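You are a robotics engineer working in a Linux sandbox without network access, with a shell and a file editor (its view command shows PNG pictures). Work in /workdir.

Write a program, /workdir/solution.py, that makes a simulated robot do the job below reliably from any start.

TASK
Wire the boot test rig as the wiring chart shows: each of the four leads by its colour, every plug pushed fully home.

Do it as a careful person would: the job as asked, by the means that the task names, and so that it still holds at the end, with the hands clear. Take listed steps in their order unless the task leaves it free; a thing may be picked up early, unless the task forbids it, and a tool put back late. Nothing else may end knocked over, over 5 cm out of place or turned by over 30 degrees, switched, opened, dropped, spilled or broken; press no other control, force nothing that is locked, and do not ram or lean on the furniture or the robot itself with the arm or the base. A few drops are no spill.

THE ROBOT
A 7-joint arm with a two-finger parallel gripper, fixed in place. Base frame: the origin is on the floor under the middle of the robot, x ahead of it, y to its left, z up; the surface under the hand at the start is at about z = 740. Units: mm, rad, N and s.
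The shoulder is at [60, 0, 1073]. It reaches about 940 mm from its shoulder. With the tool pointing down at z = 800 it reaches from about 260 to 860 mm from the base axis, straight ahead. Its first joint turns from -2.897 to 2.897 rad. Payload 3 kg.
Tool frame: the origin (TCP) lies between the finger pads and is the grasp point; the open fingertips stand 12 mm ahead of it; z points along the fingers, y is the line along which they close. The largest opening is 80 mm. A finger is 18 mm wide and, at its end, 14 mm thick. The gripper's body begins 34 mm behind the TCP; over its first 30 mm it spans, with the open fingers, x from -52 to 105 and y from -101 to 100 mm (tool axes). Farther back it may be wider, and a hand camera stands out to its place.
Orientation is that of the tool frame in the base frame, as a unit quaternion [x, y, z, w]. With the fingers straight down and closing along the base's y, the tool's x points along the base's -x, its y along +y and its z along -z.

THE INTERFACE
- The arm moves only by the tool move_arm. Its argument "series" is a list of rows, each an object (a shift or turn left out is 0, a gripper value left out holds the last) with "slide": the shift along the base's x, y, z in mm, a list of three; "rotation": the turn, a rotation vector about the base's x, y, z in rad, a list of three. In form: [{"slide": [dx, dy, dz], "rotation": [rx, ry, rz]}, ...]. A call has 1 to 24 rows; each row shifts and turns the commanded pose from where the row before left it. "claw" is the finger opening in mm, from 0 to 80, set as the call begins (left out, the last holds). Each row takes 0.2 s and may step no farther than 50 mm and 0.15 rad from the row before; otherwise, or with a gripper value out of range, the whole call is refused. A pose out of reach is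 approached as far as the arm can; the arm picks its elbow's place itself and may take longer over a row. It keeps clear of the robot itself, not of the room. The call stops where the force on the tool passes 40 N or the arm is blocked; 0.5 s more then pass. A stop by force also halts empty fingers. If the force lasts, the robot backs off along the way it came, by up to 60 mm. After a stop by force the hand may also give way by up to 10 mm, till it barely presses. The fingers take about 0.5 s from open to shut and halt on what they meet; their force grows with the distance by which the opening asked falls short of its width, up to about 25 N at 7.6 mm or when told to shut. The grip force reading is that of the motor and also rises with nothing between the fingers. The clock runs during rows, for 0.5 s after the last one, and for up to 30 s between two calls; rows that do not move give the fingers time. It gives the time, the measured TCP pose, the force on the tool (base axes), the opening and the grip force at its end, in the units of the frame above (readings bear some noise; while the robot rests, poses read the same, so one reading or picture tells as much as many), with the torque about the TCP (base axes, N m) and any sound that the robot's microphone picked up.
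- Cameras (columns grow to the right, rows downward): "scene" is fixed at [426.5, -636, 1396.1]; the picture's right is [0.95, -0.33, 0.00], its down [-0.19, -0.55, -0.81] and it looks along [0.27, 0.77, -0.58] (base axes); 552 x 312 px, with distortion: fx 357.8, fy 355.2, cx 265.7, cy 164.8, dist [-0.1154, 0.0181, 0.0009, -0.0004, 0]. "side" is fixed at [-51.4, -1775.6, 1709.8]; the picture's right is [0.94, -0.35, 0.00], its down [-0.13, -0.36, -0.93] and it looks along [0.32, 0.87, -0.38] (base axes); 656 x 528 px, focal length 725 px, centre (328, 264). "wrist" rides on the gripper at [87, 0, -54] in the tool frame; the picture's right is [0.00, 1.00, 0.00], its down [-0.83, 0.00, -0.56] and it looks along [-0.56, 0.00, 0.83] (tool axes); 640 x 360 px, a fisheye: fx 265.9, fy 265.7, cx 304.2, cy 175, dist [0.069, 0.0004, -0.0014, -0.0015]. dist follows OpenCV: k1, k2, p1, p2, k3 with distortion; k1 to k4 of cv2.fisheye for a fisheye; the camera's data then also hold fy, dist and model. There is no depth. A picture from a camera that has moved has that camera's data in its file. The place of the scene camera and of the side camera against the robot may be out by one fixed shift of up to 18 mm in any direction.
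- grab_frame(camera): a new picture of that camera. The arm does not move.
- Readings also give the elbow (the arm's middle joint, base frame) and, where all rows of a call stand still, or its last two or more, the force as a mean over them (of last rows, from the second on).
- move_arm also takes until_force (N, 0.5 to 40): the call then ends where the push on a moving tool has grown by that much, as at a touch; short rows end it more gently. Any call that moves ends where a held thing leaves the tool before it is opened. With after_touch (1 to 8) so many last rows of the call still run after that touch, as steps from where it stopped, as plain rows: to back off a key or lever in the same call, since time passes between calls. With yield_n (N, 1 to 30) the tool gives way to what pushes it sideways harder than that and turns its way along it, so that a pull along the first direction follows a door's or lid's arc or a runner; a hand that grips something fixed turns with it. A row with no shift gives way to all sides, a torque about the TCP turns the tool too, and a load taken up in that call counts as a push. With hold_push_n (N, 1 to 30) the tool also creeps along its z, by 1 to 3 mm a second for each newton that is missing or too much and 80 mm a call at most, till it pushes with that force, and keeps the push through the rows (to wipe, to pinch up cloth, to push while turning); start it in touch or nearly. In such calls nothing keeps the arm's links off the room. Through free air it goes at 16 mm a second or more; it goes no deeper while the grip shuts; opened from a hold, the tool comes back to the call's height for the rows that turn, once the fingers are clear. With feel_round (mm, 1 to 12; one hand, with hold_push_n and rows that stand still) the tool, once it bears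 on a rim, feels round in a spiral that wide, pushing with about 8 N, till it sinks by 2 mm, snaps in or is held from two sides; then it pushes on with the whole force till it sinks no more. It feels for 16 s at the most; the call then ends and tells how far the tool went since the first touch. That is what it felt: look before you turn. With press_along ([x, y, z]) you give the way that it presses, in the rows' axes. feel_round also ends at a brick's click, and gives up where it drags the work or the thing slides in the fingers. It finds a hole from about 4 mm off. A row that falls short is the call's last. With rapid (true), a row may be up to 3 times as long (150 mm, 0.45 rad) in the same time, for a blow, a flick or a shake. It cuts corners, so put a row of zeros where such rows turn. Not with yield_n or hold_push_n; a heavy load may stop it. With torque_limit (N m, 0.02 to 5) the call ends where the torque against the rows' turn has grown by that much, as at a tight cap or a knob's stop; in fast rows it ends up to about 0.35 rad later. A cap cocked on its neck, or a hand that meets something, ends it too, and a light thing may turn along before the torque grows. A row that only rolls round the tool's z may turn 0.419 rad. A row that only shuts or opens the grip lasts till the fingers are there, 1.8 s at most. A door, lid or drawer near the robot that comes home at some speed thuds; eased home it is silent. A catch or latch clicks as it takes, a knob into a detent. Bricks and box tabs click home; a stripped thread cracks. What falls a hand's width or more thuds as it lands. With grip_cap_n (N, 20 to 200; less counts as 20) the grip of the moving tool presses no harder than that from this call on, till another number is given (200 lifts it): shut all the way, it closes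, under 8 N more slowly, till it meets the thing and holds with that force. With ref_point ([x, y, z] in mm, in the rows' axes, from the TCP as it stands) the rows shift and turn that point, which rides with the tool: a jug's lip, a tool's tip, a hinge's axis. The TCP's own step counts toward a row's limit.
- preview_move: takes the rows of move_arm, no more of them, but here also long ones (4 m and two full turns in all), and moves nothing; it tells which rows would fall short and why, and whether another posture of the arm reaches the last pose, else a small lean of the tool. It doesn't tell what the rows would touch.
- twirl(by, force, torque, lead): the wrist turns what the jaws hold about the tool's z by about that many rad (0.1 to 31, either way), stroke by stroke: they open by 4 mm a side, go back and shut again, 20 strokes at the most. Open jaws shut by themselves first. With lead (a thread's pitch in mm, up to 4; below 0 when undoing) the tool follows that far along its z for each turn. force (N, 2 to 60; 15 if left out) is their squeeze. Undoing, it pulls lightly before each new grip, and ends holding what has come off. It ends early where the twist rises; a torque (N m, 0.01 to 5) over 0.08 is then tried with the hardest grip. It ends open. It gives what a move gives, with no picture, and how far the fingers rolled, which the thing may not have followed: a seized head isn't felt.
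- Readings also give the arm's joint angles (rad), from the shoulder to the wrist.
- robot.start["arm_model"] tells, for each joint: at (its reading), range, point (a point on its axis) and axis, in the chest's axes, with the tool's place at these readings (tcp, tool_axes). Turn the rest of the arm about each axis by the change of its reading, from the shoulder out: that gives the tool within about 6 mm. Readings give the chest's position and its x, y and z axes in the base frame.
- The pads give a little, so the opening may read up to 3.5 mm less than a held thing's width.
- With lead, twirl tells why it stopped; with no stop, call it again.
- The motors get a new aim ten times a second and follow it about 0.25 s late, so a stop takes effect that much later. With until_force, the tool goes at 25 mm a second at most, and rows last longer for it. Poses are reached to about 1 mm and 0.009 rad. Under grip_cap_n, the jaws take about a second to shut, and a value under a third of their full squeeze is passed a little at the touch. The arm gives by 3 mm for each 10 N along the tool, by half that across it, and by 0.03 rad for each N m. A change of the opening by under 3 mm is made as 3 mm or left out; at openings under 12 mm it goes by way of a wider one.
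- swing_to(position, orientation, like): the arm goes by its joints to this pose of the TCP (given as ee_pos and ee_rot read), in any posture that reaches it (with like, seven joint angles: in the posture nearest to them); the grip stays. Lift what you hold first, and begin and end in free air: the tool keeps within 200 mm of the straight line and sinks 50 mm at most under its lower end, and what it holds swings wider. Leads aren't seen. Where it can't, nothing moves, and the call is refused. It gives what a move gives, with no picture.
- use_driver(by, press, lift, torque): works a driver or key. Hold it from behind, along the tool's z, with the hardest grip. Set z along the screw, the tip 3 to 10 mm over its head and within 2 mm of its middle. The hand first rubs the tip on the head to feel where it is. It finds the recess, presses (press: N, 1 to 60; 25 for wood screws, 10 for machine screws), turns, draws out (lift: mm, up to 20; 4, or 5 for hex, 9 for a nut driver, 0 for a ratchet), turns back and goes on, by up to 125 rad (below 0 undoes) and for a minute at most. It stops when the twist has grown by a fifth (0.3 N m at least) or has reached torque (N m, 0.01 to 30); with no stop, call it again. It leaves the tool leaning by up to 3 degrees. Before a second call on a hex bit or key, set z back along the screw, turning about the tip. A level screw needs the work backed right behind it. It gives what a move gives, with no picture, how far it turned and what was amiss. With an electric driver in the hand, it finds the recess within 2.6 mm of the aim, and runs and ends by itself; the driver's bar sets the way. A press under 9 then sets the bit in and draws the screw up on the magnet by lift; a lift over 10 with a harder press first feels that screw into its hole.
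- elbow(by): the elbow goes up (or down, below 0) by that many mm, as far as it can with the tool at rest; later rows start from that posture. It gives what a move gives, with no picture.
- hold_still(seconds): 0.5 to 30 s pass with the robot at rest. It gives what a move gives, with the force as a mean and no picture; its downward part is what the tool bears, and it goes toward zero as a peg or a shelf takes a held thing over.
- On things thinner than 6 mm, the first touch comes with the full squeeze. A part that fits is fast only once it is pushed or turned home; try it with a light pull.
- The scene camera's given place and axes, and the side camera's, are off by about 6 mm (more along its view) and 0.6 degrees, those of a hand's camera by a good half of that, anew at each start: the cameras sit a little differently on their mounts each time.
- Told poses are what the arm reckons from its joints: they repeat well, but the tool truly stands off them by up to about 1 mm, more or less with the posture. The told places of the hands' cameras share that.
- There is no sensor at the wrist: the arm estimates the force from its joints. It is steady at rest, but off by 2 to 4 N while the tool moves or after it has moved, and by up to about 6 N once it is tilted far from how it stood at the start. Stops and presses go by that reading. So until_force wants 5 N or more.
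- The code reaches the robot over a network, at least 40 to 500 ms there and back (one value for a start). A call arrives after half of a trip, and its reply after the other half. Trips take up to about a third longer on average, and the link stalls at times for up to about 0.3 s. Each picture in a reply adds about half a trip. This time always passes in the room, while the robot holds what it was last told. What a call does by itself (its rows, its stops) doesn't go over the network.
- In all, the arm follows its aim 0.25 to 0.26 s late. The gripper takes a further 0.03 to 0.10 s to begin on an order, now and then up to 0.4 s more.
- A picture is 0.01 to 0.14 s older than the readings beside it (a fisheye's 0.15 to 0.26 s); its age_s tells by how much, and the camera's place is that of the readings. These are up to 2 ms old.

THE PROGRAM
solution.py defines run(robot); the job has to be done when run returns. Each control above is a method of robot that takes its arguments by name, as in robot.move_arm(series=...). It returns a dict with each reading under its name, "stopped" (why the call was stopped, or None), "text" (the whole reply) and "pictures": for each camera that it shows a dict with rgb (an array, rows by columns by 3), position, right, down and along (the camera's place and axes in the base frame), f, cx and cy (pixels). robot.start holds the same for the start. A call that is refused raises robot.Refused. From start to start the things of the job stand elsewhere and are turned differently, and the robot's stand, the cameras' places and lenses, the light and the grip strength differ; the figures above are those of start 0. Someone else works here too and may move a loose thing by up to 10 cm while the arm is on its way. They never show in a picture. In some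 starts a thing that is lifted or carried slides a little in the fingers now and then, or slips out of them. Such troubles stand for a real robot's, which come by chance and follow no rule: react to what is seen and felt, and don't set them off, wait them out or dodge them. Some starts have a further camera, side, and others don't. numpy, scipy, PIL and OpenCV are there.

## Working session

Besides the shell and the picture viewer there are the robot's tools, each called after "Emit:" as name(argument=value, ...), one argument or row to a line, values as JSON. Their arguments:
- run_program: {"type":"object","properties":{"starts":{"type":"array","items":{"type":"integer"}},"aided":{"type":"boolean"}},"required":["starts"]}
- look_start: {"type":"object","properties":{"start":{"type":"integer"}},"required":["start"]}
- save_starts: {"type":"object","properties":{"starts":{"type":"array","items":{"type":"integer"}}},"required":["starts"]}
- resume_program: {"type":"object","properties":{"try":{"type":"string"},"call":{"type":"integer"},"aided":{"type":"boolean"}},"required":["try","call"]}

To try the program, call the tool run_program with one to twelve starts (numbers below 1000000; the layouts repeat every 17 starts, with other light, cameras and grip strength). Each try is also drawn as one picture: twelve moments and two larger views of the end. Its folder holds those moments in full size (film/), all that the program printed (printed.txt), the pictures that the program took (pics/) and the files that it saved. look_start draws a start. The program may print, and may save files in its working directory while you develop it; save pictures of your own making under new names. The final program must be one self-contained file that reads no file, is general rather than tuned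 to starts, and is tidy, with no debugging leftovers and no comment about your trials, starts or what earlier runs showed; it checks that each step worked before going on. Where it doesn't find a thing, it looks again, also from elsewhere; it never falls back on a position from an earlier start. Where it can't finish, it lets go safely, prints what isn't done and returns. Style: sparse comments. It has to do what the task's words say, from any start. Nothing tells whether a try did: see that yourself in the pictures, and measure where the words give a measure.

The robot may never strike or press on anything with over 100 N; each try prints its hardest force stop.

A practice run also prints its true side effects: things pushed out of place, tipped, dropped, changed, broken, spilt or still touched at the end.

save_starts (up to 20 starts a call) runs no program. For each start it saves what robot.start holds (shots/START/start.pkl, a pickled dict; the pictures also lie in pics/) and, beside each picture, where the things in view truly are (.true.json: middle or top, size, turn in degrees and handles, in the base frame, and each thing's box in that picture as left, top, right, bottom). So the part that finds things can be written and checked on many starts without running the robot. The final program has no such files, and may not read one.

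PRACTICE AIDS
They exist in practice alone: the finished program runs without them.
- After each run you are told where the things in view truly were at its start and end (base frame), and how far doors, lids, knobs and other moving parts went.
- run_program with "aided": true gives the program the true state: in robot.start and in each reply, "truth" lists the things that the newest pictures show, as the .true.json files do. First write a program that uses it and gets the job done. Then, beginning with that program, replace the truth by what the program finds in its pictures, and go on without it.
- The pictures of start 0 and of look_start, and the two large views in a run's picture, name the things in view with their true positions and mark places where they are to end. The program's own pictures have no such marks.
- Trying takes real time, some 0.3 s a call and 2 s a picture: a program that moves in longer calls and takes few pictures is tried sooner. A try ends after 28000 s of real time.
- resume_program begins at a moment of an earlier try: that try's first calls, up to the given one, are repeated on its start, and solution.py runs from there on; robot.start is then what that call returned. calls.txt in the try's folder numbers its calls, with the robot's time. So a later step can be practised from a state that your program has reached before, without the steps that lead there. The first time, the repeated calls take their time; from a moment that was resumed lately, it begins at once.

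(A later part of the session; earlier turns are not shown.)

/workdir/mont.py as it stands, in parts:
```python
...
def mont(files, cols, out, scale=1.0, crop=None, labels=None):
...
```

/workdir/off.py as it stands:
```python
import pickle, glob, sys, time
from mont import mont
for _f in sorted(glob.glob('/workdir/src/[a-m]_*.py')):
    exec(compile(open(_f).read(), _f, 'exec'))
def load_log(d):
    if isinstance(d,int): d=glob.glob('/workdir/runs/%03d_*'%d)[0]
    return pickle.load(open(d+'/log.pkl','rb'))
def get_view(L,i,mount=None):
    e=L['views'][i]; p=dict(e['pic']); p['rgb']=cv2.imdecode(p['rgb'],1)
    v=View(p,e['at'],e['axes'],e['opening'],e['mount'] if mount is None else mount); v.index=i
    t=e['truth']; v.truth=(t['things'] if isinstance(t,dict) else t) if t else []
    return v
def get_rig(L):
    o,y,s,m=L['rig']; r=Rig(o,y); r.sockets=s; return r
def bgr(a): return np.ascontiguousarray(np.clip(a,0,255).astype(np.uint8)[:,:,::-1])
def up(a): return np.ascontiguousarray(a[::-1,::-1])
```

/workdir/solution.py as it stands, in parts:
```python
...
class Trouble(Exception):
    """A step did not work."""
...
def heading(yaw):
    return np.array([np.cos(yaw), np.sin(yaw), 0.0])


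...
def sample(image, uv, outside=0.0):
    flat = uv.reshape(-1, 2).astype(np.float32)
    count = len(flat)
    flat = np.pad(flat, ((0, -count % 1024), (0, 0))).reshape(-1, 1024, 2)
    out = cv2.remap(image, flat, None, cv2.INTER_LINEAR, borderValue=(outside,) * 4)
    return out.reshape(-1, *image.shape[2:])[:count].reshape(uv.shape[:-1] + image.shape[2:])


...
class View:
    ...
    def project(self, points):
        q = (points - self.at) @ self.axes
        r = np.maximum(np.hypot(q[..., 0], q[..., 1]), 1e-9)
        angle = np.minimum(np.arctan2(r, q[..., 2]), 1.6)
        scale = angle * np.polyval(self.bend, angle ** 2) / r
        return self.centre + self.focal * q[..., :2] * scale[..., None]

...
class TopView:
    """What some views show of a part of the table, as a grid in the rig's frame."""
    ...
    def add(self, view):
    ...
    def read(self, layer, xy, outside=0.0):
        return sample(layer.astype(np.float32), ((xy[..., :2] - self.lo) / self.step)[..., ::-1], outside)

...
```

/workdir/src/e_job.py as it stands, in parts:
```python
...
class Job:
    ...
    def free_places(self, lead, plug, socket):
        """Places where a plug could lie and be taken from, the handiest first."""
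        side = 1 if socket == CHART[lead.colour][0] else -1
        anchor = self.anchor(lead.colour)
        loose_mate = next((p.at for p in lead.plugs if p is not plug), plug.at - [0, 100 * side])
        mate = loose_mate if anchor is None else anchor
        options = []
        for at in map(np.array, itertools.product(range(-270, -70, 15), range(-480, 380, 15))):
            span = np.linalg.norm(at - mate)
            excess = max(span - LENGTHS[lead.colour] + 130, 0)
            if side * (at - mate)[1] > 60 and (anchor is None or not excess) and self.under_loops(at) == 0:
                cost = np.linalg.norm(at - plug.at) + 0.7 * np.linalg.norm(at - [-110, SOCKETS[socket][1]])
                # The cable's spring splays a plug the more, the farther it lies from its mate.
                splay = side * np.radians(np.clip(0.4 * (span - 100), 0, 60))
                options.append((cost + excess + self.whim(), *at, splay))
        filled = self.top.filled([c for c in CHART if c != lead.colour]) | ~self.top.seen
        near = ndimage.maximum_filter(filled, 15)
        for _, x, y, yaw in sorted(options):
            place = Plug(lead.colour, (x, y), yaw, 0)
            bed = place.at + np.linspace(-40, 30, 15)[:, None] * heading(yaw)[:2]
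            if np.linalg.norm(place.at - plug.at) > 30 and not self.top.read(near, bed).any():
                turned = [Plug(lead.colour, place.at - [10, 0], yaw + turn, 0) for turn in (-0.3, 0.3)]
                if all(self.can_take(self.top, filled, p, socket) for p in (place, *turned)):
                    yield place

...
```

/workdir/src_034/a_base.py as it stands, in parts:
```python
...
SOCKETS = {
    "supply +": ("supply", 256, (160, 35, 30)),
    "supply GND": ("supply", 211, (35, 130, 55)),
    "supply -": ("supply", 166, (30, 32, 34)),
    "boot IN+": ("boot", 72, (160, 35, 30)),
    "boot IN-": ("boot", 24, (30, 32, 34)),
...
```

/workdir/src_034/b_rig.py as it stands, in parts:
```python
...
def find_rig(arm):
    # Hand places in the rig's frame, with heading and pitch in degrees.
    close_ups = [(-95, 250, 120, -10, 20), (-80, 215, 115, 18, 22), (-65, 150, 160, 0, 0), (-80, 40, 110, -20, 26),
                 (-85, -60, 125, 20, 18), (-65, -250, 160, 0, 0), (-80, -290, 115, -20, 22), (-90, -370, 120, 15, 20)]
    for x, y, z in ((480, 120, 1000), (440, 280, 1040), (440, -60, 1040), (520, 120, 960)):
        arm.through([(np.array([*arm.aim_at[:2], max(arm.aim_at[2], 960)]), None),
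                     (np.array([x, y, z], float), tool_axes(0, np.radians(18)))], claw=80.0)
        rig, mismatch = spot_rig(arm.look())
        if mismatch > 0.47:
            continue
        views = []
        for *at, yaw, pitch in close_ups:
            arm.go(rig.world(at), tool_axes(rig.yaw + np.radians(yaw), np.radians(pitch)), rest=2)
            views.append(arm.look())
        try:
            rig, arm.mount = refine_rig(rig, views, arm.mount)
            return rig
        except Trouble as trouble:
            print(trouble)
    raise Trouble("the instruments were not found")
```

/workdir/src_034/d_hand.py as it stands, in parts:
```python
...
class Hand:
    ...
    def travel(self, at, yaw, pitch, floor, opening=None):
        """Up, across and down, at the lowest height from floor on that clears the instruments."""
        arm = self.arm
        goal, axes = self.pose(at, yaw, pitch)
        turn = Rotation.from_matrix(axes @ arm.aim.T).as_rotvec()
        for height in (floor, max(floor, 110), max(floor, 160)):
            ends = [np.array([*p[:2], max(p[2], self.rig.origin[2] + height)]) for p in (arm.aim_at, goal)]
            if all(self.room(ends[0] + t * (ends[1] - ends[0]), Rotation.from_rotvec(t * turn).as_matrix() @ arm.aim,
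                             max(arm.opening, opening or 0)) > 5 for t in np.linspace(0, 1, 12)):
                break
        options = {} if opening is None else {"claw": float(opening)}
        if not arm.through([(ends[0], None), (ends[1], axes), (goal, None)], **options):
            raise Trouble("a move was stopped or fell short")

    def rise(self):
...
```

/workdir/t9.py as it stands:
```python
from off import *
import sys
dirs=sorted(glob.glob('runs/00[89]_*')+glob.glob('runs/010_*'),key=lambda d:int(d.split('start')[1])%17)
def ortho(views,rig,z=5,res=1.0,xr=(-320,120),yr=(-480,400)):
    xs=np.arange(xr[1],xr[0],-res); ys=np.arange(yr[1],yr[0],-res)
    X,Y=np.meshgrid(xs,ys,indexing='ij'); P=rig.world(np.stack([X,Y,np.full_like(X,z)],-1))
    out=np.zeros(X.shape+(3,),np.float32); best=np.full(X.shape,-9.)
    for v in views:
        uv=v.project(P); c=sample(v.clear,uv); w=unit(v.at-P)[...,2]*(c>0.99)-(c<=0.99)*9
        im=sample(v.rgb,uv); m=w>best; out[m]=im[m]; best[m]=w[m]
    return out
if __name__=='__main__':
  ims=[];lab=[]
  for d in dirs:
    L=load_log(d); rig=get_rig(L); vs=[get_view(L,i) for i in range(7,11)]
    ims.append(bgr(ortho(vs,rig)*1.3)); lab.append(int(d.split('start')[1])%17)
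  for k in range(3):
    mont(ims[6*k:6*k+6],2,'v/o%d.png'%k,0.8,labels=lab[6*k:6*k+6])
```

```bash
cd /workdir && cat t29.py | head -40; echo ------; cat tv.py | head -60; grep -n 'look\|CLOSE' runs/035_start830918/out.txt | grep -B1 'CLOSE' | cut -c1-160 | tail -30
```

```text
import pickle,numpy as np
import solution as S
from scipy.optimize import least_squares
from scipy.spatial.transform import Rotation
class R:
    def __init__(s,st): s.start=st
    def grab_frame(s,camera): return s.start
st=pickle.load(open('shots/5/start.pkl','rb')); arm=S.Arm(R(st)); self=arm
print(self.model['range'].round(2).tolist())
def solve(at,axes,g):
    def errors(joints):
        place, turned = self.start_pose
        turns = Rotation.from_rotvec(self.model["axis"] * (joints - self.model["at"])[:, None]).as_matrix()
        for point, turn in zip(self.model["point"][::-1], turns[::-1]):
            place, turned = point + turn @ (place - point), turn @ turned
        return np.concatenate([place - at, 200 * (turned - axes).ravel(), 0.5 * joints[[2, 4]]])
    lo, hi = (self.model["range"] + [0.08, -0.08]).T
    lo[2:6], hi[[2, 4]] = (-0.6, 0.75, -1.0, -0.42), (0.6, 1.0)
    bearing = np.arctan2(*(at - self.model["point"][0])[1::-1])
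    guess = np.array([bearing, 0.4, 0, 2.0, 0, 0.8, bearing - np.arctan2(-axes[1, 0], -axes[0, 0])])+g
    fit = least_squares(errors, np.clip(guess, lo + 0.01, hi - 0.01), bounds=(lo, hi), max_nfev=40)
    return fit.x.round(2).tolist(),round(np.abs(fit.fun).max(),2),fit.nfev
h=S.Hand(arm,S.Rig((730,155,742),0.0)); lean=S.lean_for('supply -')
for x,y,a in ((-180,135,30),(-180,135,50),(-180,135,60),(-180,135,70),(-180,135,80),(-170,165,65)):
    p=S.Plug('black',(x,y),np.radians(a),1); at,ax=h.pose((*S.grip_spot(p),S.tip_drop(lean)),p.yaw,lean)
    print(x,y,a)
    for g in (np.zeros(7),np.array([-.4,.3,.5,.3,0,-1,0]),np.array([.4,.3,-.5,.3,0,-1,0])): print('   ',solve(at,ax,g))
------
# tv.py run view_indices... : ortho mosaics of views
from t9 import *
def mosaic(L,rig,idx,lo=(-470,-640),hi=(110,500),step=1.0,h=4.):
    x,y=np.meshgrid(np.arange(lo[0],hi[0],step),np.arange(lo[1],hi[1],step),indexing='ij')
    P=rig.world(np.stack([x,y,np.full_like(x,h)],-1)); acc=0;W=1e-12
    for i in idx:
        v=get_view(L,i); uv=v.project(P); s=v.at-P
        w=(sample(v.clear,uv)>0.99)*(unit(s)[...,2]>0.4)*(100*s[...,2]/(s**2).sum(-1))**6
        acc=acc+sample(v.rgb,uv)*w[...,None]; W=W+w
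    return bgr(up(acc/W[...,None]*1.3))
if __name__=='__main__':
    ims=[];lab=[]
    for a in sys.argv[1:]:
        d,ii=a.split(':'); L=load_log(glob.glob('runs/'+d)[0]); rig=get_rig(L); n=len(L['views'])
        ims.append(mosaic(L,rig,[int(i)%n for i in ii.split(',')])); lab.append(a)
    mont(ims,2 if len(ims)>1 else 1,'v/tv.png',0.75 if len(ims)>1 else 1.2,labels=lab)
--
185:      look 35
186:   CLOSE ([-64.0, -47.0], -7, 'floor', [0.0, 0.0, 0.0], 'mat', [1.0, 1.0, 1.0, 1.0, 1.0], 'room', True, 'fits', True)
--
206:      look 37
207:   CLOSE ([-95.0, -220.0], 3, 'floor', [0.0, 0.0, 0.0], 'mat', [1.0, 1.0, 1.0, 1.0, 1.0], 'room', True, 'fits', True)
--
229:      look 40
230:   CLOSE ([-203.0, 196.0], 7, 'floor', [0.0, 0.0, 0.0], 'mat', [0.7, 1.0, 1.0, 1.0, 1.0], 'room', True, 'fits', True)
--
250:      look 42
251:   CLOSE ([-162.0, 215.0], 69, 'floor', [0.0, 0.0, 0.0], 'mat', [1.0, 1.0, 1.0, 1.0, 1.0], 'room', True, 'fits', True)
--
271:      look 44
272:   CLOSE ([-275.0, -382.0], 7, 'floor', [-2.0, -2.0, -2.0], 'mat', [0.0, 0.0, 0.0, 0.0, 0.0], 'room', False, 'fits', True)
--
292:      look 46
293:   CLOSE ([-256.0, -347.0], 25, 'floor', [-2.0, -2.0, -2.0], 'mat', [0.0, 0.0, 0.0, 0.0, 0.6], 'room', False, 'fits', True)
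--
329:      look 49
330:   CLOSE ([-239.0, -286.0], 42, 'floor', [0.0, -2.0, -2.0], 'mat', [0.0, 0.0, 0.7, 1.0, 1.0], 'room', False, 'fits', True)
--
365:      look 52
366:   CLOSE ([-244.0, -261.0], 43, 'floor', [-2.0, -2.0, 0.0], 'mat', [0.0, 0.0, 0.3, 0.4, 1.0], 'room', True, 'fits', True)
--
402:      look 55
403:   CLOSE ([-170.0, -264.0], 17, 'floor', [0.0, 0.0, 0.0], 'mat', [1.0, 1.0, 1.0, 1.0, 1.0], 'room', True, 'fits', True)
--
442:      look 59
443:   CLOSE ([-164.0, -224.0], -60, 'floor', [0.0, 0.0, 0.0], 'mat', [1.0, 1.0, 1.0, 1.0, 1.0], 'room', True, 'fits', True)
```

```bash
cd /workdir && cat t9.py | head -40; cat mont.py | head -30
cat > t30.py <<'E'
from t9 import *
import solution as S
L=load_log('runs/035_start830918'); rig=get_rig(L)
ims=[];lab=[]
for i,at in ((44,(-274,-382)),(46,(-256,-346)),(49,(-239,-286))):
    v=get_view(L,i); at=np.array(at,float)
    top=S.TopView(rig,at-75,at+75,0.5).add(v)
    rgb=S.sample(v.rgb,v.project(top.points))
    cov=np.zeros((*top.seen.shape,3),np.float32)+60
    for c,col in (('red',(255,0,0)),('black',(0,0,255)),('yellow',(255,255,0)),('white',(255,255,255))):
        a=top.cover[c][...,None]; cov=cov*(1-a)+a*np.array(col)
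    ims+=[bgr(up(rgb*1.3)),bgr(up(cov))]; lab+=[str(i),'cover']
mont(ims,2,'v/t30.png',1.2,labels=lab)
E
python3 t30.py
```

```text
from off import *
import sys
dirs=sorted(glob.glob('runs/00[89]_*')+glob.glob('runs/010_*'),key=lambda d:int(d.split('start')[1])%17)
def ortho(views,rig,z=5,res=1.0,xr=(-320,120),yr=(-480,400)):
    xs=np.arange(xr[1],xr[0],-res); ys=np.arange(yr[1],yr[0],-res)
    X,Y=np.meshgrid(xs,ys,indexing='ij'); P=rig.world(np.stack([X,Y,np.full_like(X,z)],-1))
    out=np.zeros(X.shape+(3,),np.float32); best=np.full(X.shape,-9.)
    for v in views:
        uv=v.project(P); c=sample(v.clear,uv); w=unit(v.at-P)[...,2]*(c>0.99)-(c<=0.99)*9
        im=sample(v.rgb,uv); m=w>best; out[m]=im[m]; best[m]=w[m]
    return out
if __name__=='__main__':
  ims=[];lab=[]
  for d in dirs:
    L=load_log(d); rig=get_rig(L); vs=[get_view(L,i) for i in range(7,11)]
    ims.append(bgr(ortho(vs,rig)*1.3)); lab.append(int(d.split('start')[1])%17)
  for k in range(3):
    mont(ims[6*k:6*k+6],2,'v/o%d.png'%k,0.8,labels=lab[6*k:6*k+6])
import sys, cv2, numpy as np
def mont(files, cols, out, scale=1.0, crop=None, labels=None):
    ims=[]
    for i,f in enumerate(files):
        im=cv2.imread(f) if isinstance(f,str) else f.copy()
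        if crop: im=im[crop[1]:crop[3],crop[0]:crop[2]]
        if scale!=1: im=cv2.resize(im,None,fx=scale,fy=scale,interpolation=cv2.INTER_CUBIC)
        im=np.ascontiguousarray(im)
        if labels: cv2.putText(im,str(labels[i]),(4,16),0,0.55,(0,255,255),2)
        ims.append(im)
    h=max(i.shape[0] for i in ims); w=max(i.shape[1] for i in ims)
    rows=(len(ims)+cols-1)//cols
    M=np.zeros((rows*h,cols*w,3),np.uint8)
    for i,im in enumerate(ims):
        M[(i//cols)*h:(i//cols)*h+im.shape[0],(i%cols)*w:(i%cols)*w+im.shape[1]]=im
    cv2.imwrite(out,M)
```

View /workdir/v/t30.png

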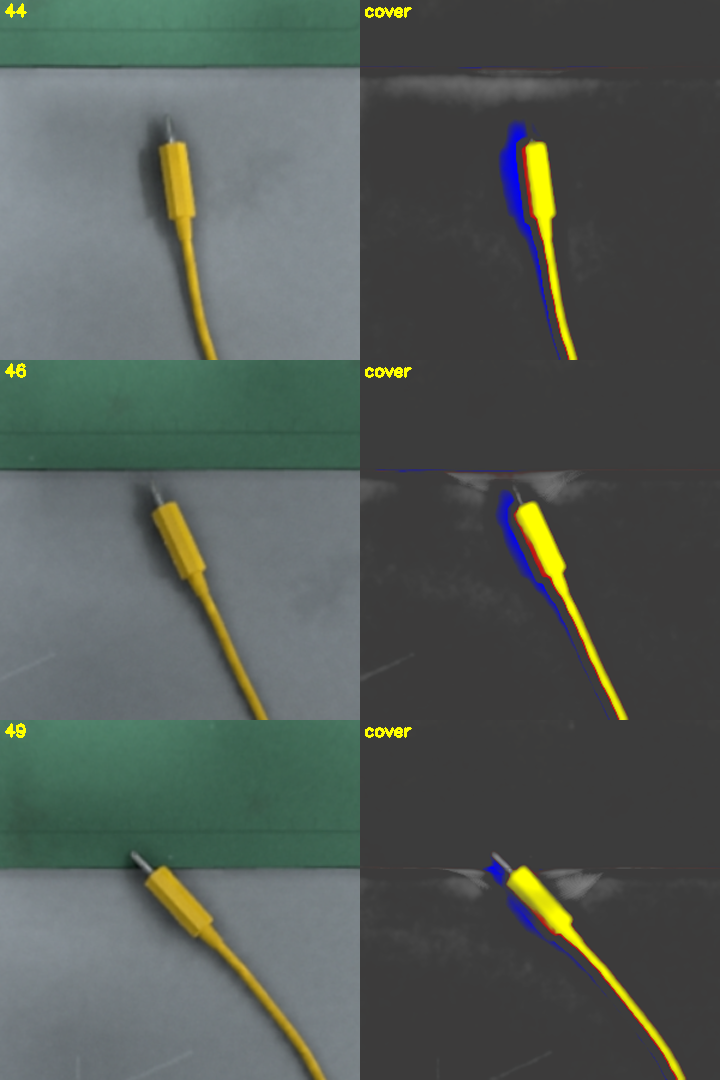

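```bash
cd /workdir && for d in runs/034_*; do echo "$d: $(cat $d/printed.txt | tr '\n' '|' | cut -c1-200)"; done; for d in runs/035_*; do echo "== $d"; grep -v '^      ' $d/out.txt | grep -B7 -A1 'TROUBLE\|FEEL' | cut -c1-200 | grep -v 'STATE\|FAR' | head -30; done
```

```text
runs/034_start152913: Trying again: a move was stopped or fell short.|All four leads are wired.|
runs/034_start152916: All four leads are wired.|
runs/034_start184623: Trying again: the yellow plug did not go into boot SENSE.|All four leads are wired.|
runs/034_start194998: All four leads are wired.|
runs/034_start269989: All four leads are wired.|
runs/034_start391761: Trying again: the yellow plug did not go into boot SENSE.|All four leads are wired.|
runs/034_start474572: All four leads are wired.|
runs/034_start509615: All four leads are wired.|
runs/034_start538717: All four leads are wired.|
runs/034_start649968: Trying again: the red plug did not go into boot IN+.|All four leads are wired.|
runs/034_start830918: Trying again: the lead was missed.|All four leads are wired.|
runs/034_start975652: All four leads are wired.|
== runs/035_start152913
== runs/035_start184623
== runs/035_start391761
   HOME [12.71  0.07 -0.41] [-21.6, -4.7, 2.3]
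   CLOSE ([-220.0, -277.0], -11, 'floor', [0.0, 0.0, 0.0], 'mat', [0.0, 0.2, 0.8, 1.0, 1.0], 'room', True, 'fits', True)
   TAKE yellow [-220.19 -277.04] -11.15 0.84 to boot SENSE
   touch 1.28 0.0 False
   INSERT yellow boot SENSE False [ 6.93 -0.17 -0.79]
   FEEL yellow boot SENSE rock_into True [13.13  0.14 -0.49]
   HOME [13.23  0.24 -0.49] [-24.8, -2.9, 5.5]
== runs/035_start649968
   HOME [12.27  0.15  0.11] [-24.9, -11.3, 3.2]
   CLOSE ([-183.0, 14.0], -90, 'floor', [0.0, 0.0, 0.0], 'mat', [1.0, 1.0, 1.0, 1.0, 1.0], 'room', True, 'fits', True)
   TAKE red [-183.38   14.38] -90.0 0.86 to boot IN+
   touch 1.69 0.0 False
   INSERT red boot IN+ False [ 3.04 -0.31  0.19]
   FEEL red boot IN+ rock_into True [10.14  0.29 -1.81]
   HOME [10.14  0.29 -1.81] [-24.3, -2.7, 1.8]
== runs/035_start830918
   PULL red 83.73
   CLOSE ([-135.0, 21.0], 0, 'floor', [0.0, 0.0, 0.0], 'mat', [1.0, 1.0, 0.9, 1.0, 1.0], 'room', True, 'fits', True)
   TAKE red [-135.     20.62] 0.0 0.9 to supply +
   touch 2.01 0.0 False
   INSERT red supply + False [ 7.32 -0.15  0.01]
   FEEL red supply + rock_into False [14.02  0.15 -0.29]
   FEEL red supply + feel_for True [19.62 -0.44  1.81]
   HOME [19.82 -0.04  1.71] [-23.0, -6.2, 3.7]
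--
   touch 1.63 0.0 False
   PULL yellow 266.73
   CLOSE ([-102.0, -16.0], 2, 'floor', [0.0, 0.0, 0.0], 'mat', [1.0, 1.0, 1.0, 1.0, 1.0], 'room', True, 'fits', True)
   TAKE white [-102.   -16.5] 1.72 0.91 to boot USB
   touch 1.42 0.0 False
   TROUBLE a move was stopped or fell short
```

```bash
cd /workdir && grep -B14 -A12 'TROUBLE' runs/035_start830918/out.txt | cut -c1-300; echo; grep -h -c 'FEEL' runs/03[25]_*/out.txt | tr '\n' ' '; grep -h 'INSERT' runs/03[25]_*/out.txt | wc -l;  grep -h 'INSERT.*False' runs/03[25]_*/out.txt
```

```text
      swing t 244.5 [464.9, 491.4, 931.3] True q [0.8, 0.5, 0.1, 1.7, 0.1, 1.1, 0.8]
      look 30
STATE t 244.5 2 {'b': ([(-223, 292, 5, 0.82), (-204, 196, 6, 0.82)], 346, True), 'y': ([(-275, -382, 9, 0.7), (-202, -496, 21, 0.58)], 374, True), 'w': ([(-102, -16, 3, 0.79), (-94, -221, 0, 0.73)], 440, True)}
   FAR ([-102.0, -16.0], 3, 'floor', [0.0, 0.0, 0.0], 'mat', [1.0, 1.0, 1.0, 1.0, 1.0], 'room', True, 'fits', True) 0
      swing t 247.7 [674.9, 236.5, 926.8] True q [0.3, 0.6, 0.0, 1.6, 0.1, 1.2, 0.3]
      move t 250.4 [674.3, 238.9, 836.4] [  0. -12.   0.] F [-0.8, 1.3, 0.2] w 79.7 0.0 True {'claw': 80.0} [] q [0.3, 0.7, 0.0, 1.6, 0.1, 1.0, 0.3]
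      look 31
   CLOSE ([-102.0, -16.0], 2, 'floor', [0.0, 0.0, 0.0], 'mat', [1.0, 1.0, 1.0, 1.0, 1.0], 'room', True, 'fits', True)
   TAKE white [-102.   -16.5] 1.72 0.91 to boot USB
      move t 253.3 [616.9, 237.9, 764.0] [ 2. 12. -0.] F [-0.2, 0.6, 0.6] w 25.7 0.0 True {'claw': 26.0} [] q [0.5, 0.7, -0.1, 2.1, -0.1, 0.2, 0.5]
      move t 255.3 [616.9, 237.7, 757.0] [ 2. 12.  0.] F [-0.6, 0.1, 0.3] w 25.7 0.0 True {'until_force': 6.0} [] q [0.5, 0.7, -0.1, 2.1, -0.1, 0.2, 0.5]
   touch 1.42 0.0 False
      move t 256.6 [616.9, 237.7, 757.1] [ 2. 12. -0.] F [-0.7, -0.7, 0.3] w 15.1 32.1 True {'claw': 0.0} [] q [0.5, 0.7, -0.1, 2.1, -0.1, 0.2, 0.5]
      move t 258.5 [683.6, 183.8, 811.2] [ 0. 12.  0.] F [-0.4, 0.5, 0.3] w 0.0 25.0 False {} ['stopped in row 6: the held thing left the tool; the commanded pose is now t'] q [0.4, 0.6, -0.1, 2.0, -0.1, 0.4, 0.4]
   TROUBLE a move was stopped or fell short
      move t 260.0 [683.5, 183.7, 927.0] [ 0. 12.  0.] F [-1.1, 0.1, 0.4] w 0.0 25.7 True {} [] q [0.4, 0.4, -0.1, 2.0, -0.1, 0.6, 0.4]
      swing t 261.4 [591.5, 159.4, 931.7] True q [0.3, 0.3, -0.0, 2.0, 0.1, 1.0, 0.2]
      move t 263.3 [591.7, 159.7, 930.9] [ -0. -12.  -0.] F [0.0, 0.7, 0.3] w 80.0 0.0 True {'claw': 80.0} [] q [0.3, 0.3, -0.0, 2.0, 0.1, 1.0, 0.2]
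      look 32
      swing t 267.5 [465.3, 490.6, 930.8] True q [0.8, 0.5, 0.1, 1.7, 0.1, 1.1, 0.8]
      look 33
      swing t 272.4 [453.2, -201.4, 930.7] True q [-0.4, -0.0, -0.1, 2.4, -0.1, 0.9, -0.4]
      look 34
STATE t 272.4 2 {'b': ([(-203, 196, 6, 0.81), (-223, 292, 5, 0.8)], 346, True), 'y': ([(-275, -382, 9, 0.71), (-202, -496, 21, 0.58)], 386, True), 'w': ([(-63, -46, -6, 0.81), (-94, -221, 0, 0.71)], 440, True)}
   FAR ([-63.0, -46.0], -6, 'floor', [0.0, 0.0, 0.0], 'mat', [1.0, 1.0, 1.0, 1.0, 1.0], 'room', True, 'fits', True) 1
      swing t 276.4 [697.1, 210.1, 927.0] True q [0.3, 0.6, 0.0, 1.6, 0.0, 1.0, 0.3]
      move t 278.1 [696.7, 209.0, 847.1] [ 0. -4.  0.] F [-0.4, 2.4, 0.8] w 80.0 0.0 True {'claw': 80.0} [] q [0.3, 0.7, 0.0, 1.7, 0.0, 0.9, 0.3]

0 2 2 2 0 1 1 2 0 1 0 1 0 0 1 1 2 137
   INSERT black boot IN- False [ 6.79  0.21 -1.14]
   INSERT yellow meter V False [ 9.81 -0.12 -0.59]
   INSERT red supply + False [ 9.44 -0.24  0.91]
   INSERT red supply + False [10.58 -0.11  0.34]
   INSERT black supply - False [7.78 0.59 0.26]
   INSERT yellow boot SENSE False [-0.48  0.11 -0.21]
   INSERT red supply + False [-2.36  1.04 -0.48]
   INSERT yellow boot SENSE False [ 5.96  0.18 -1.22]
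   INSERT black supply - False [9.68 0.06 0.64]
   INSERT red supply + False [ 8.84 -0.43  0.09]
   INSERT yellow boot SENSE False [ 6.93 -0.17 -0.79]
   INSERT red boot IN+ False [ 3.04 -0.31  0.19]
   INSERT red supply + False [ 7.32 -0.15  0.01]
```

```bash
cd /workdir && cat > t31.py <<'E'
from t9 import *
import solution as S, re
rows=[]
for d in sorted(glob.glob('runs/02[5-9]_*')+glob.glob('runs/03[0-5]_*')):
    if not os.path.exists(d+'/out.txt') or not os.path.exists(d+'/log.pkl'): continue
    try:
        L=load_log(d); rig=get_rig(L)
    except Exception as e: continue
    look=None; cur=None
    for l in open(d+'/out.txt'):
        m=re.match(r'\s+look (\d+)',l)
        if m: look=int(m[1])
        m=re.match(r'\s+TAKE (\w+) \[\s*(\S+)\s+(\S+)\s*\] (\S+) (\S+) to (.*)',l)
        if m:
            at=np.array([float(m[2]),float(m[3])]); yaw=np.radians(float(m[4]))
            top=S.TopView(rig,at-50,at+50,1.0).add(get_view(L,look))
            along=at+np.array([-28,-15,0,15,26])[:,None]*S.heading(yaw)[:2]
            cur=dict(d=d[5:],c=m[1],at=at,yaw=float(m[4]),s=m[6].strip(),mat=top.read(top.mat,along))
        m=re.match(r'\s+INSERT .* (True|False) \[(.*)\]',l)
        if m and cur:
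            cur['ok']=m[1]=='True'; cur['p']=[float(x) for x in m[2].split()]; rows.append(cur); cur=None
import pickle; pickle.dump(rows,open('v/t31.pkl','wb'))
def rep(name,sel):
    r=[x for x in rows if sel(x)]; print(name,len(r),'bound',sum(not x['ok'] for x in r))
rep('all',lambda x:True)
rep('on mat',lambda x:x['mat'].min()>0.5)
rep('off mat',lambda x:x['mat'].max()<0.5)
rep('across',lambda x:x['mat'].max()>0.5 and x['mat'].min()<0.5)
for s in S.SOCKETS: rep(s,lambda x:x['s']==s)
for a,b in((0,20),(20,50),(50,200)): rep('yaw %d-%d'%(a,b),lambda x:a<=abs(x['yaw'])<b and x['c']!='white')
for x in rows:
    if not x['ok']: print(x['d'],x['c'],x['s'],x['at'].round(),round(x['yaw']),x['mat'].round(1),x['p'])
E
head -5 off.py; sed -i '1a import os' t31.py; python3 t31.py
```

```text
import pickle, glob, sys, time
from mont import mont
for _f in sorted(glob.glob('/workdir/src/[a-m]_*.py')):
    exec(compile(open(_f).read(), _f, 'exec'))
def load_log(d):
all 422 bound 46
on mat 320 bound 34
off mat 12 bound 1
across 90 bound 11
supply + 53 bound 15
supply GND 0 bound 0
supply - 53 bound 9
boot IN+ 53 bound 3
boot IN- 54 bound 4
boot SENSE 53 bound 6
boot USB 52 bound 2
meter A 0 bound 0
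meter V 52 bound 6
dock USB 52 bound 1
yaw 0-20 163 bound 27
yaw 20-50 36 bound 3
yaw 50-200 119 bound 13
027_start15314 red boot IN+ [-119.   37.] -9 [1. 1. 1. 1. 1.] [-1.37, 0.33, -0.31]
027_start16335 red supply + [-122.   74.] 17 [1. 1. 1. 1. 1.] [5.91, 0.31, 0.31]
027_start17356 white boot USB [-199.   43.] -17 [0.  0.9 1.  1.  1. ] [2.64, 0.04, -1.09]
027_start340017 yellow meter V [-264. -260.] -109 [0. 0. 0. 0. 0.] [8.05, 0.15, -1.19]
027_start562448 red supply + [-88. 136.] 0 [1. 1. 1. 1. 1.] [8.49, 0.2, -1.57]
027_start907301 black boot IN- [-240.  226.] -12 [0. 0. 0. 1. 1.] [6.66, 0.25, -1.86]
027_start907301 yellow boot SENSE [-203. -292.] -9 [0.4 1.  1.  1.  1. ] [6.63, -0.26, -1.2]
028_start1701 black supply - [-154.  219.] 67 [1. 1. 1. 1. 1.] [13.24, 0.04, 0.69]
028_start1701 yellow boot SENSE [-229. -242.] 7 [0.  0.1 0.8 1.  1. ] [6.67, 0.06, -1.64]
028_start1703 black supply - [-78. 164.] 10 [1. 1. 1. 1. 1.] [8.81, -0.07, 0.16]
028_start1706 red supply + [-203.   48.] -5 [0.  0.5 0.8 1.  1. ] [7.95, -0.13, 0.45]
028_start1706 black supply - [-75. 155.] 13 [1. 1. 1. 1. 1.] [14.14, 0.02, 0.53]
028_start1708 red supply + [-75.  47.] -18 [1. 1. 1. 1. 1.] [9.45, -0.4, 0.77]
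028_start1708 yellow meter V [ -70. -300.] 11 [1. 1. 1. 1. 1.] [6.96, 0.96, -1.1]
028_start1710 black boot IN- [-206.  120.] 21 [0. 1. 1. 1. 1.] [-1.15, 0.22, -3.57]
028_start1712 red supply + [-45. 224.] 9 [1. 1. 1. 1. 1.] [9.71, -0.57, 0.06]
028_start1714 white boot USB [-82.  77.] 33 [1. 1. 1. 1. 1.] [5.91, 0.24, -1.28]
028_start1714 black boot IN- [-203.  195.] 19 [0.2 1.  1.  1.  1. ] [1.81, 0.09, -1.48]
028_start1714 yellow boot SENSE [-190. -248.] -16 [1. 1. 1. 1. 1.] [8.44, -0.32, -0.36]
028_start1715 red supply + [-119.   46.] -16 [1. 1. 1. 1. 1.] [7.91, 0.4, 0.26]
028_start1715 red supply + [-178.   39.] -38 [0.9 1.  1.  1.  1. ] [6.51, 0.4, -0.14]
028_start1715 red boot IN+ [-194.   86.] -71 [1. 1. 1. 1. 1.] [-0.91, 0.63, -1.07]
030_start673651 white dock USB [ -94. -219.] 2 [1. 1. 1. 1. 1.] [6.08, -0.54, -0.45]
030_start673651 black supply - [-159.  211.] 67 [1. 1. 1. 1. 1.] [-0.91, 1.11, -0.62]
031_start1715 red supply + [-112.   44.] -11 [1. 1. 1. 1. 1.] [5.39, 0.52, -0.36]
031_start1715 yellow meter V [-178. -210.] -59 [1. 1. 1. 1. 1.] [7.9, 0.37, -0.59]
031_start195560 red supply + [-140.    9.] 5 [1. 1. 1. 1. 1.] [7.74, 0.06, -0.24]
031_start195560 black supply - [-163.  213.] 69 [1. 1. 1. 1. 1.] [-0.92, 1.48, -0.86]
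032_start144460 black boot IN- [-210.  210.] -5 [0. 1. 1. 1. 1.] [6.79, 0.21, -1.14]
032_start146136 yellow meter V [-109. -268.] 4 [1. 1. 1. 1. 1.] [9.81, -0.12, -0.59]
032_start146136 red supply + [-191.  110.] -7 [1. 1. 1. 1. 1.] [9.44, -0.24, 0.91]
032_start293819 red supply + [-74.  47.] -18 [1. 1. 1. 1. 1.] [10.58, -0.11, 0.34]
032_start293819 black supply - [-202.  205.] -4 [0.2 1.  1.  1.  1. ] [7.78, 0.59, 0.26]
032_start343040 yellow boot SENSE [-193. -249.] -17 [1. 1. 1. 1. 1.] [-0.48, 0.11, -0.21]
032_start41036 red supply + [-121.   74.] 15 [1. 1. 1. 1. 1.] [-2.36, 1.04, -0.48]
032_start641105 yellow boot SENSE [-230. -240.] 8 [0.  0.  0.9 1.  1. ] [5.96, 0.18, -1.22]
032_start691733 black supply - [-163.  167.] 57 [1. 1. 1. 1. 1.] [9.68, 0.06, 0.64]
032_start87798 red supply + [-197.  122.] -33 [0.5 1.  1.  1.  1. ] [8.84, -0.43, 0.09]
033_start1703 black supply - [-163.  181.] 62 [1. 1. 1. 1. 1.] [-1.68, 1.26, -0.33]
033_start278065 yellow meter V [-175. -274.] -73 [1. 1. 1. 1. 1.] [7.03, 0.03, -0.08]
033_start489220 yellow meter V [-164. -225.] -61 [1. 1. 1. 1. 1.] [7.11, -0.05, -1.65]
033_start72641 red supply + [-196.  214.] 82 [1. 1. 1. 1. 1.] [10.54, -0.37, -0.07]
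033_start850464 black supply - [-172.  171.] 65 [1. 1. 1. 1. 1.] [7.32, -0.37, -0.51]
035_start391761 yellow boot SENSE [-220. -277.] -11 [0.  0.3 0.8 1.  1. ] [6.93, -0.17, -0.79]
035_start649968 red boot IN+ [-183.   14.] -90 [1. 1. 1. 1. 1.] [3.04, -0.31, 0.19]
035_start830918 red supply + [-135.   21.] 0 [1.  1.  0.9 1.  1. ] [7.32, -0.15, 0.01]
```

```bash
cd /workdir && python3 - <<'E'
import re
p='src/e_job.py'; s=open(p).read()
old="""                cost = np.linalg.norm(at - plug.at) + 0.7 * np.linalg.norm(at - [-110, SOCKETS[socket][1]])
"""
new=old+"""                # Off the mat a plug's shadow looks much like the black lead.
                cost += 100 * (1 - self.top.read(self.top.mat, at - [10, 0]))
"""
assert old in s; s=s.replace(old,new); open(p,'w').write(s)
p='src/b_rig.py'; s=open(p).read()
old="            print(trouble)\n"; assert old in s
s=s.replace(old,'            print(f"Looking again: {trouble}.")\n'); open(p,'w').write(s)
E
grep -h 'held thing' runs/03[2-5]*/out.txt | cut -c1-220 | head; grep -h -i 'held thing' runs/035_start830918/calls.txt | head -3; sed -n 1,3p runs/035_start830918/calls.txt | cut -c1-300
```

```text
      move t 258.5 [683.6, 183.8, 811.2] [ 0. 12.  0.] F [-0.4, 0.5, 0.3] w 0.0 25.0 False {} ['stopped in row 6: the held thing left the tool; the commanded pose is now t'] q [0.4, 0.6, -0.1, 2.0, -0.1, 0.4, 0.4]
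1 0.1 s grab_frame
2 2.8 s move_arm
3 3.0 s grab_frame
```

```bash
cd /workdir && python3 - <<'E'
p='src/d_hand.py'; s=open(p).read()
old='            raise Trouble("a move was stopped or fell short")\n'; assert old in s
s=s.replace(old,'''            raise Trouble(f"a move ended early ({arm.reading['stopped'] or 'it fell short'})")\n'''); open(p,'w').write(s)
E
./b.sh; python3 -m py_compile solution.py && echo ok; python3 -c "
import random
random.seed(36)
used=set()
print([ (n,n%17) for n in [17*random.randint(1000,58000)+k for k in (9,9,15,3,13,7,0,1,2,4,5)]])"
```

```text
ok
[(383206, 9), (82034, 9), (40237, 15), (909809, 3), (897052, 13), (333938, 7), (104550, 0), (17443, 1), (576863, 2), (715534, 4), (213593, 5)]
```

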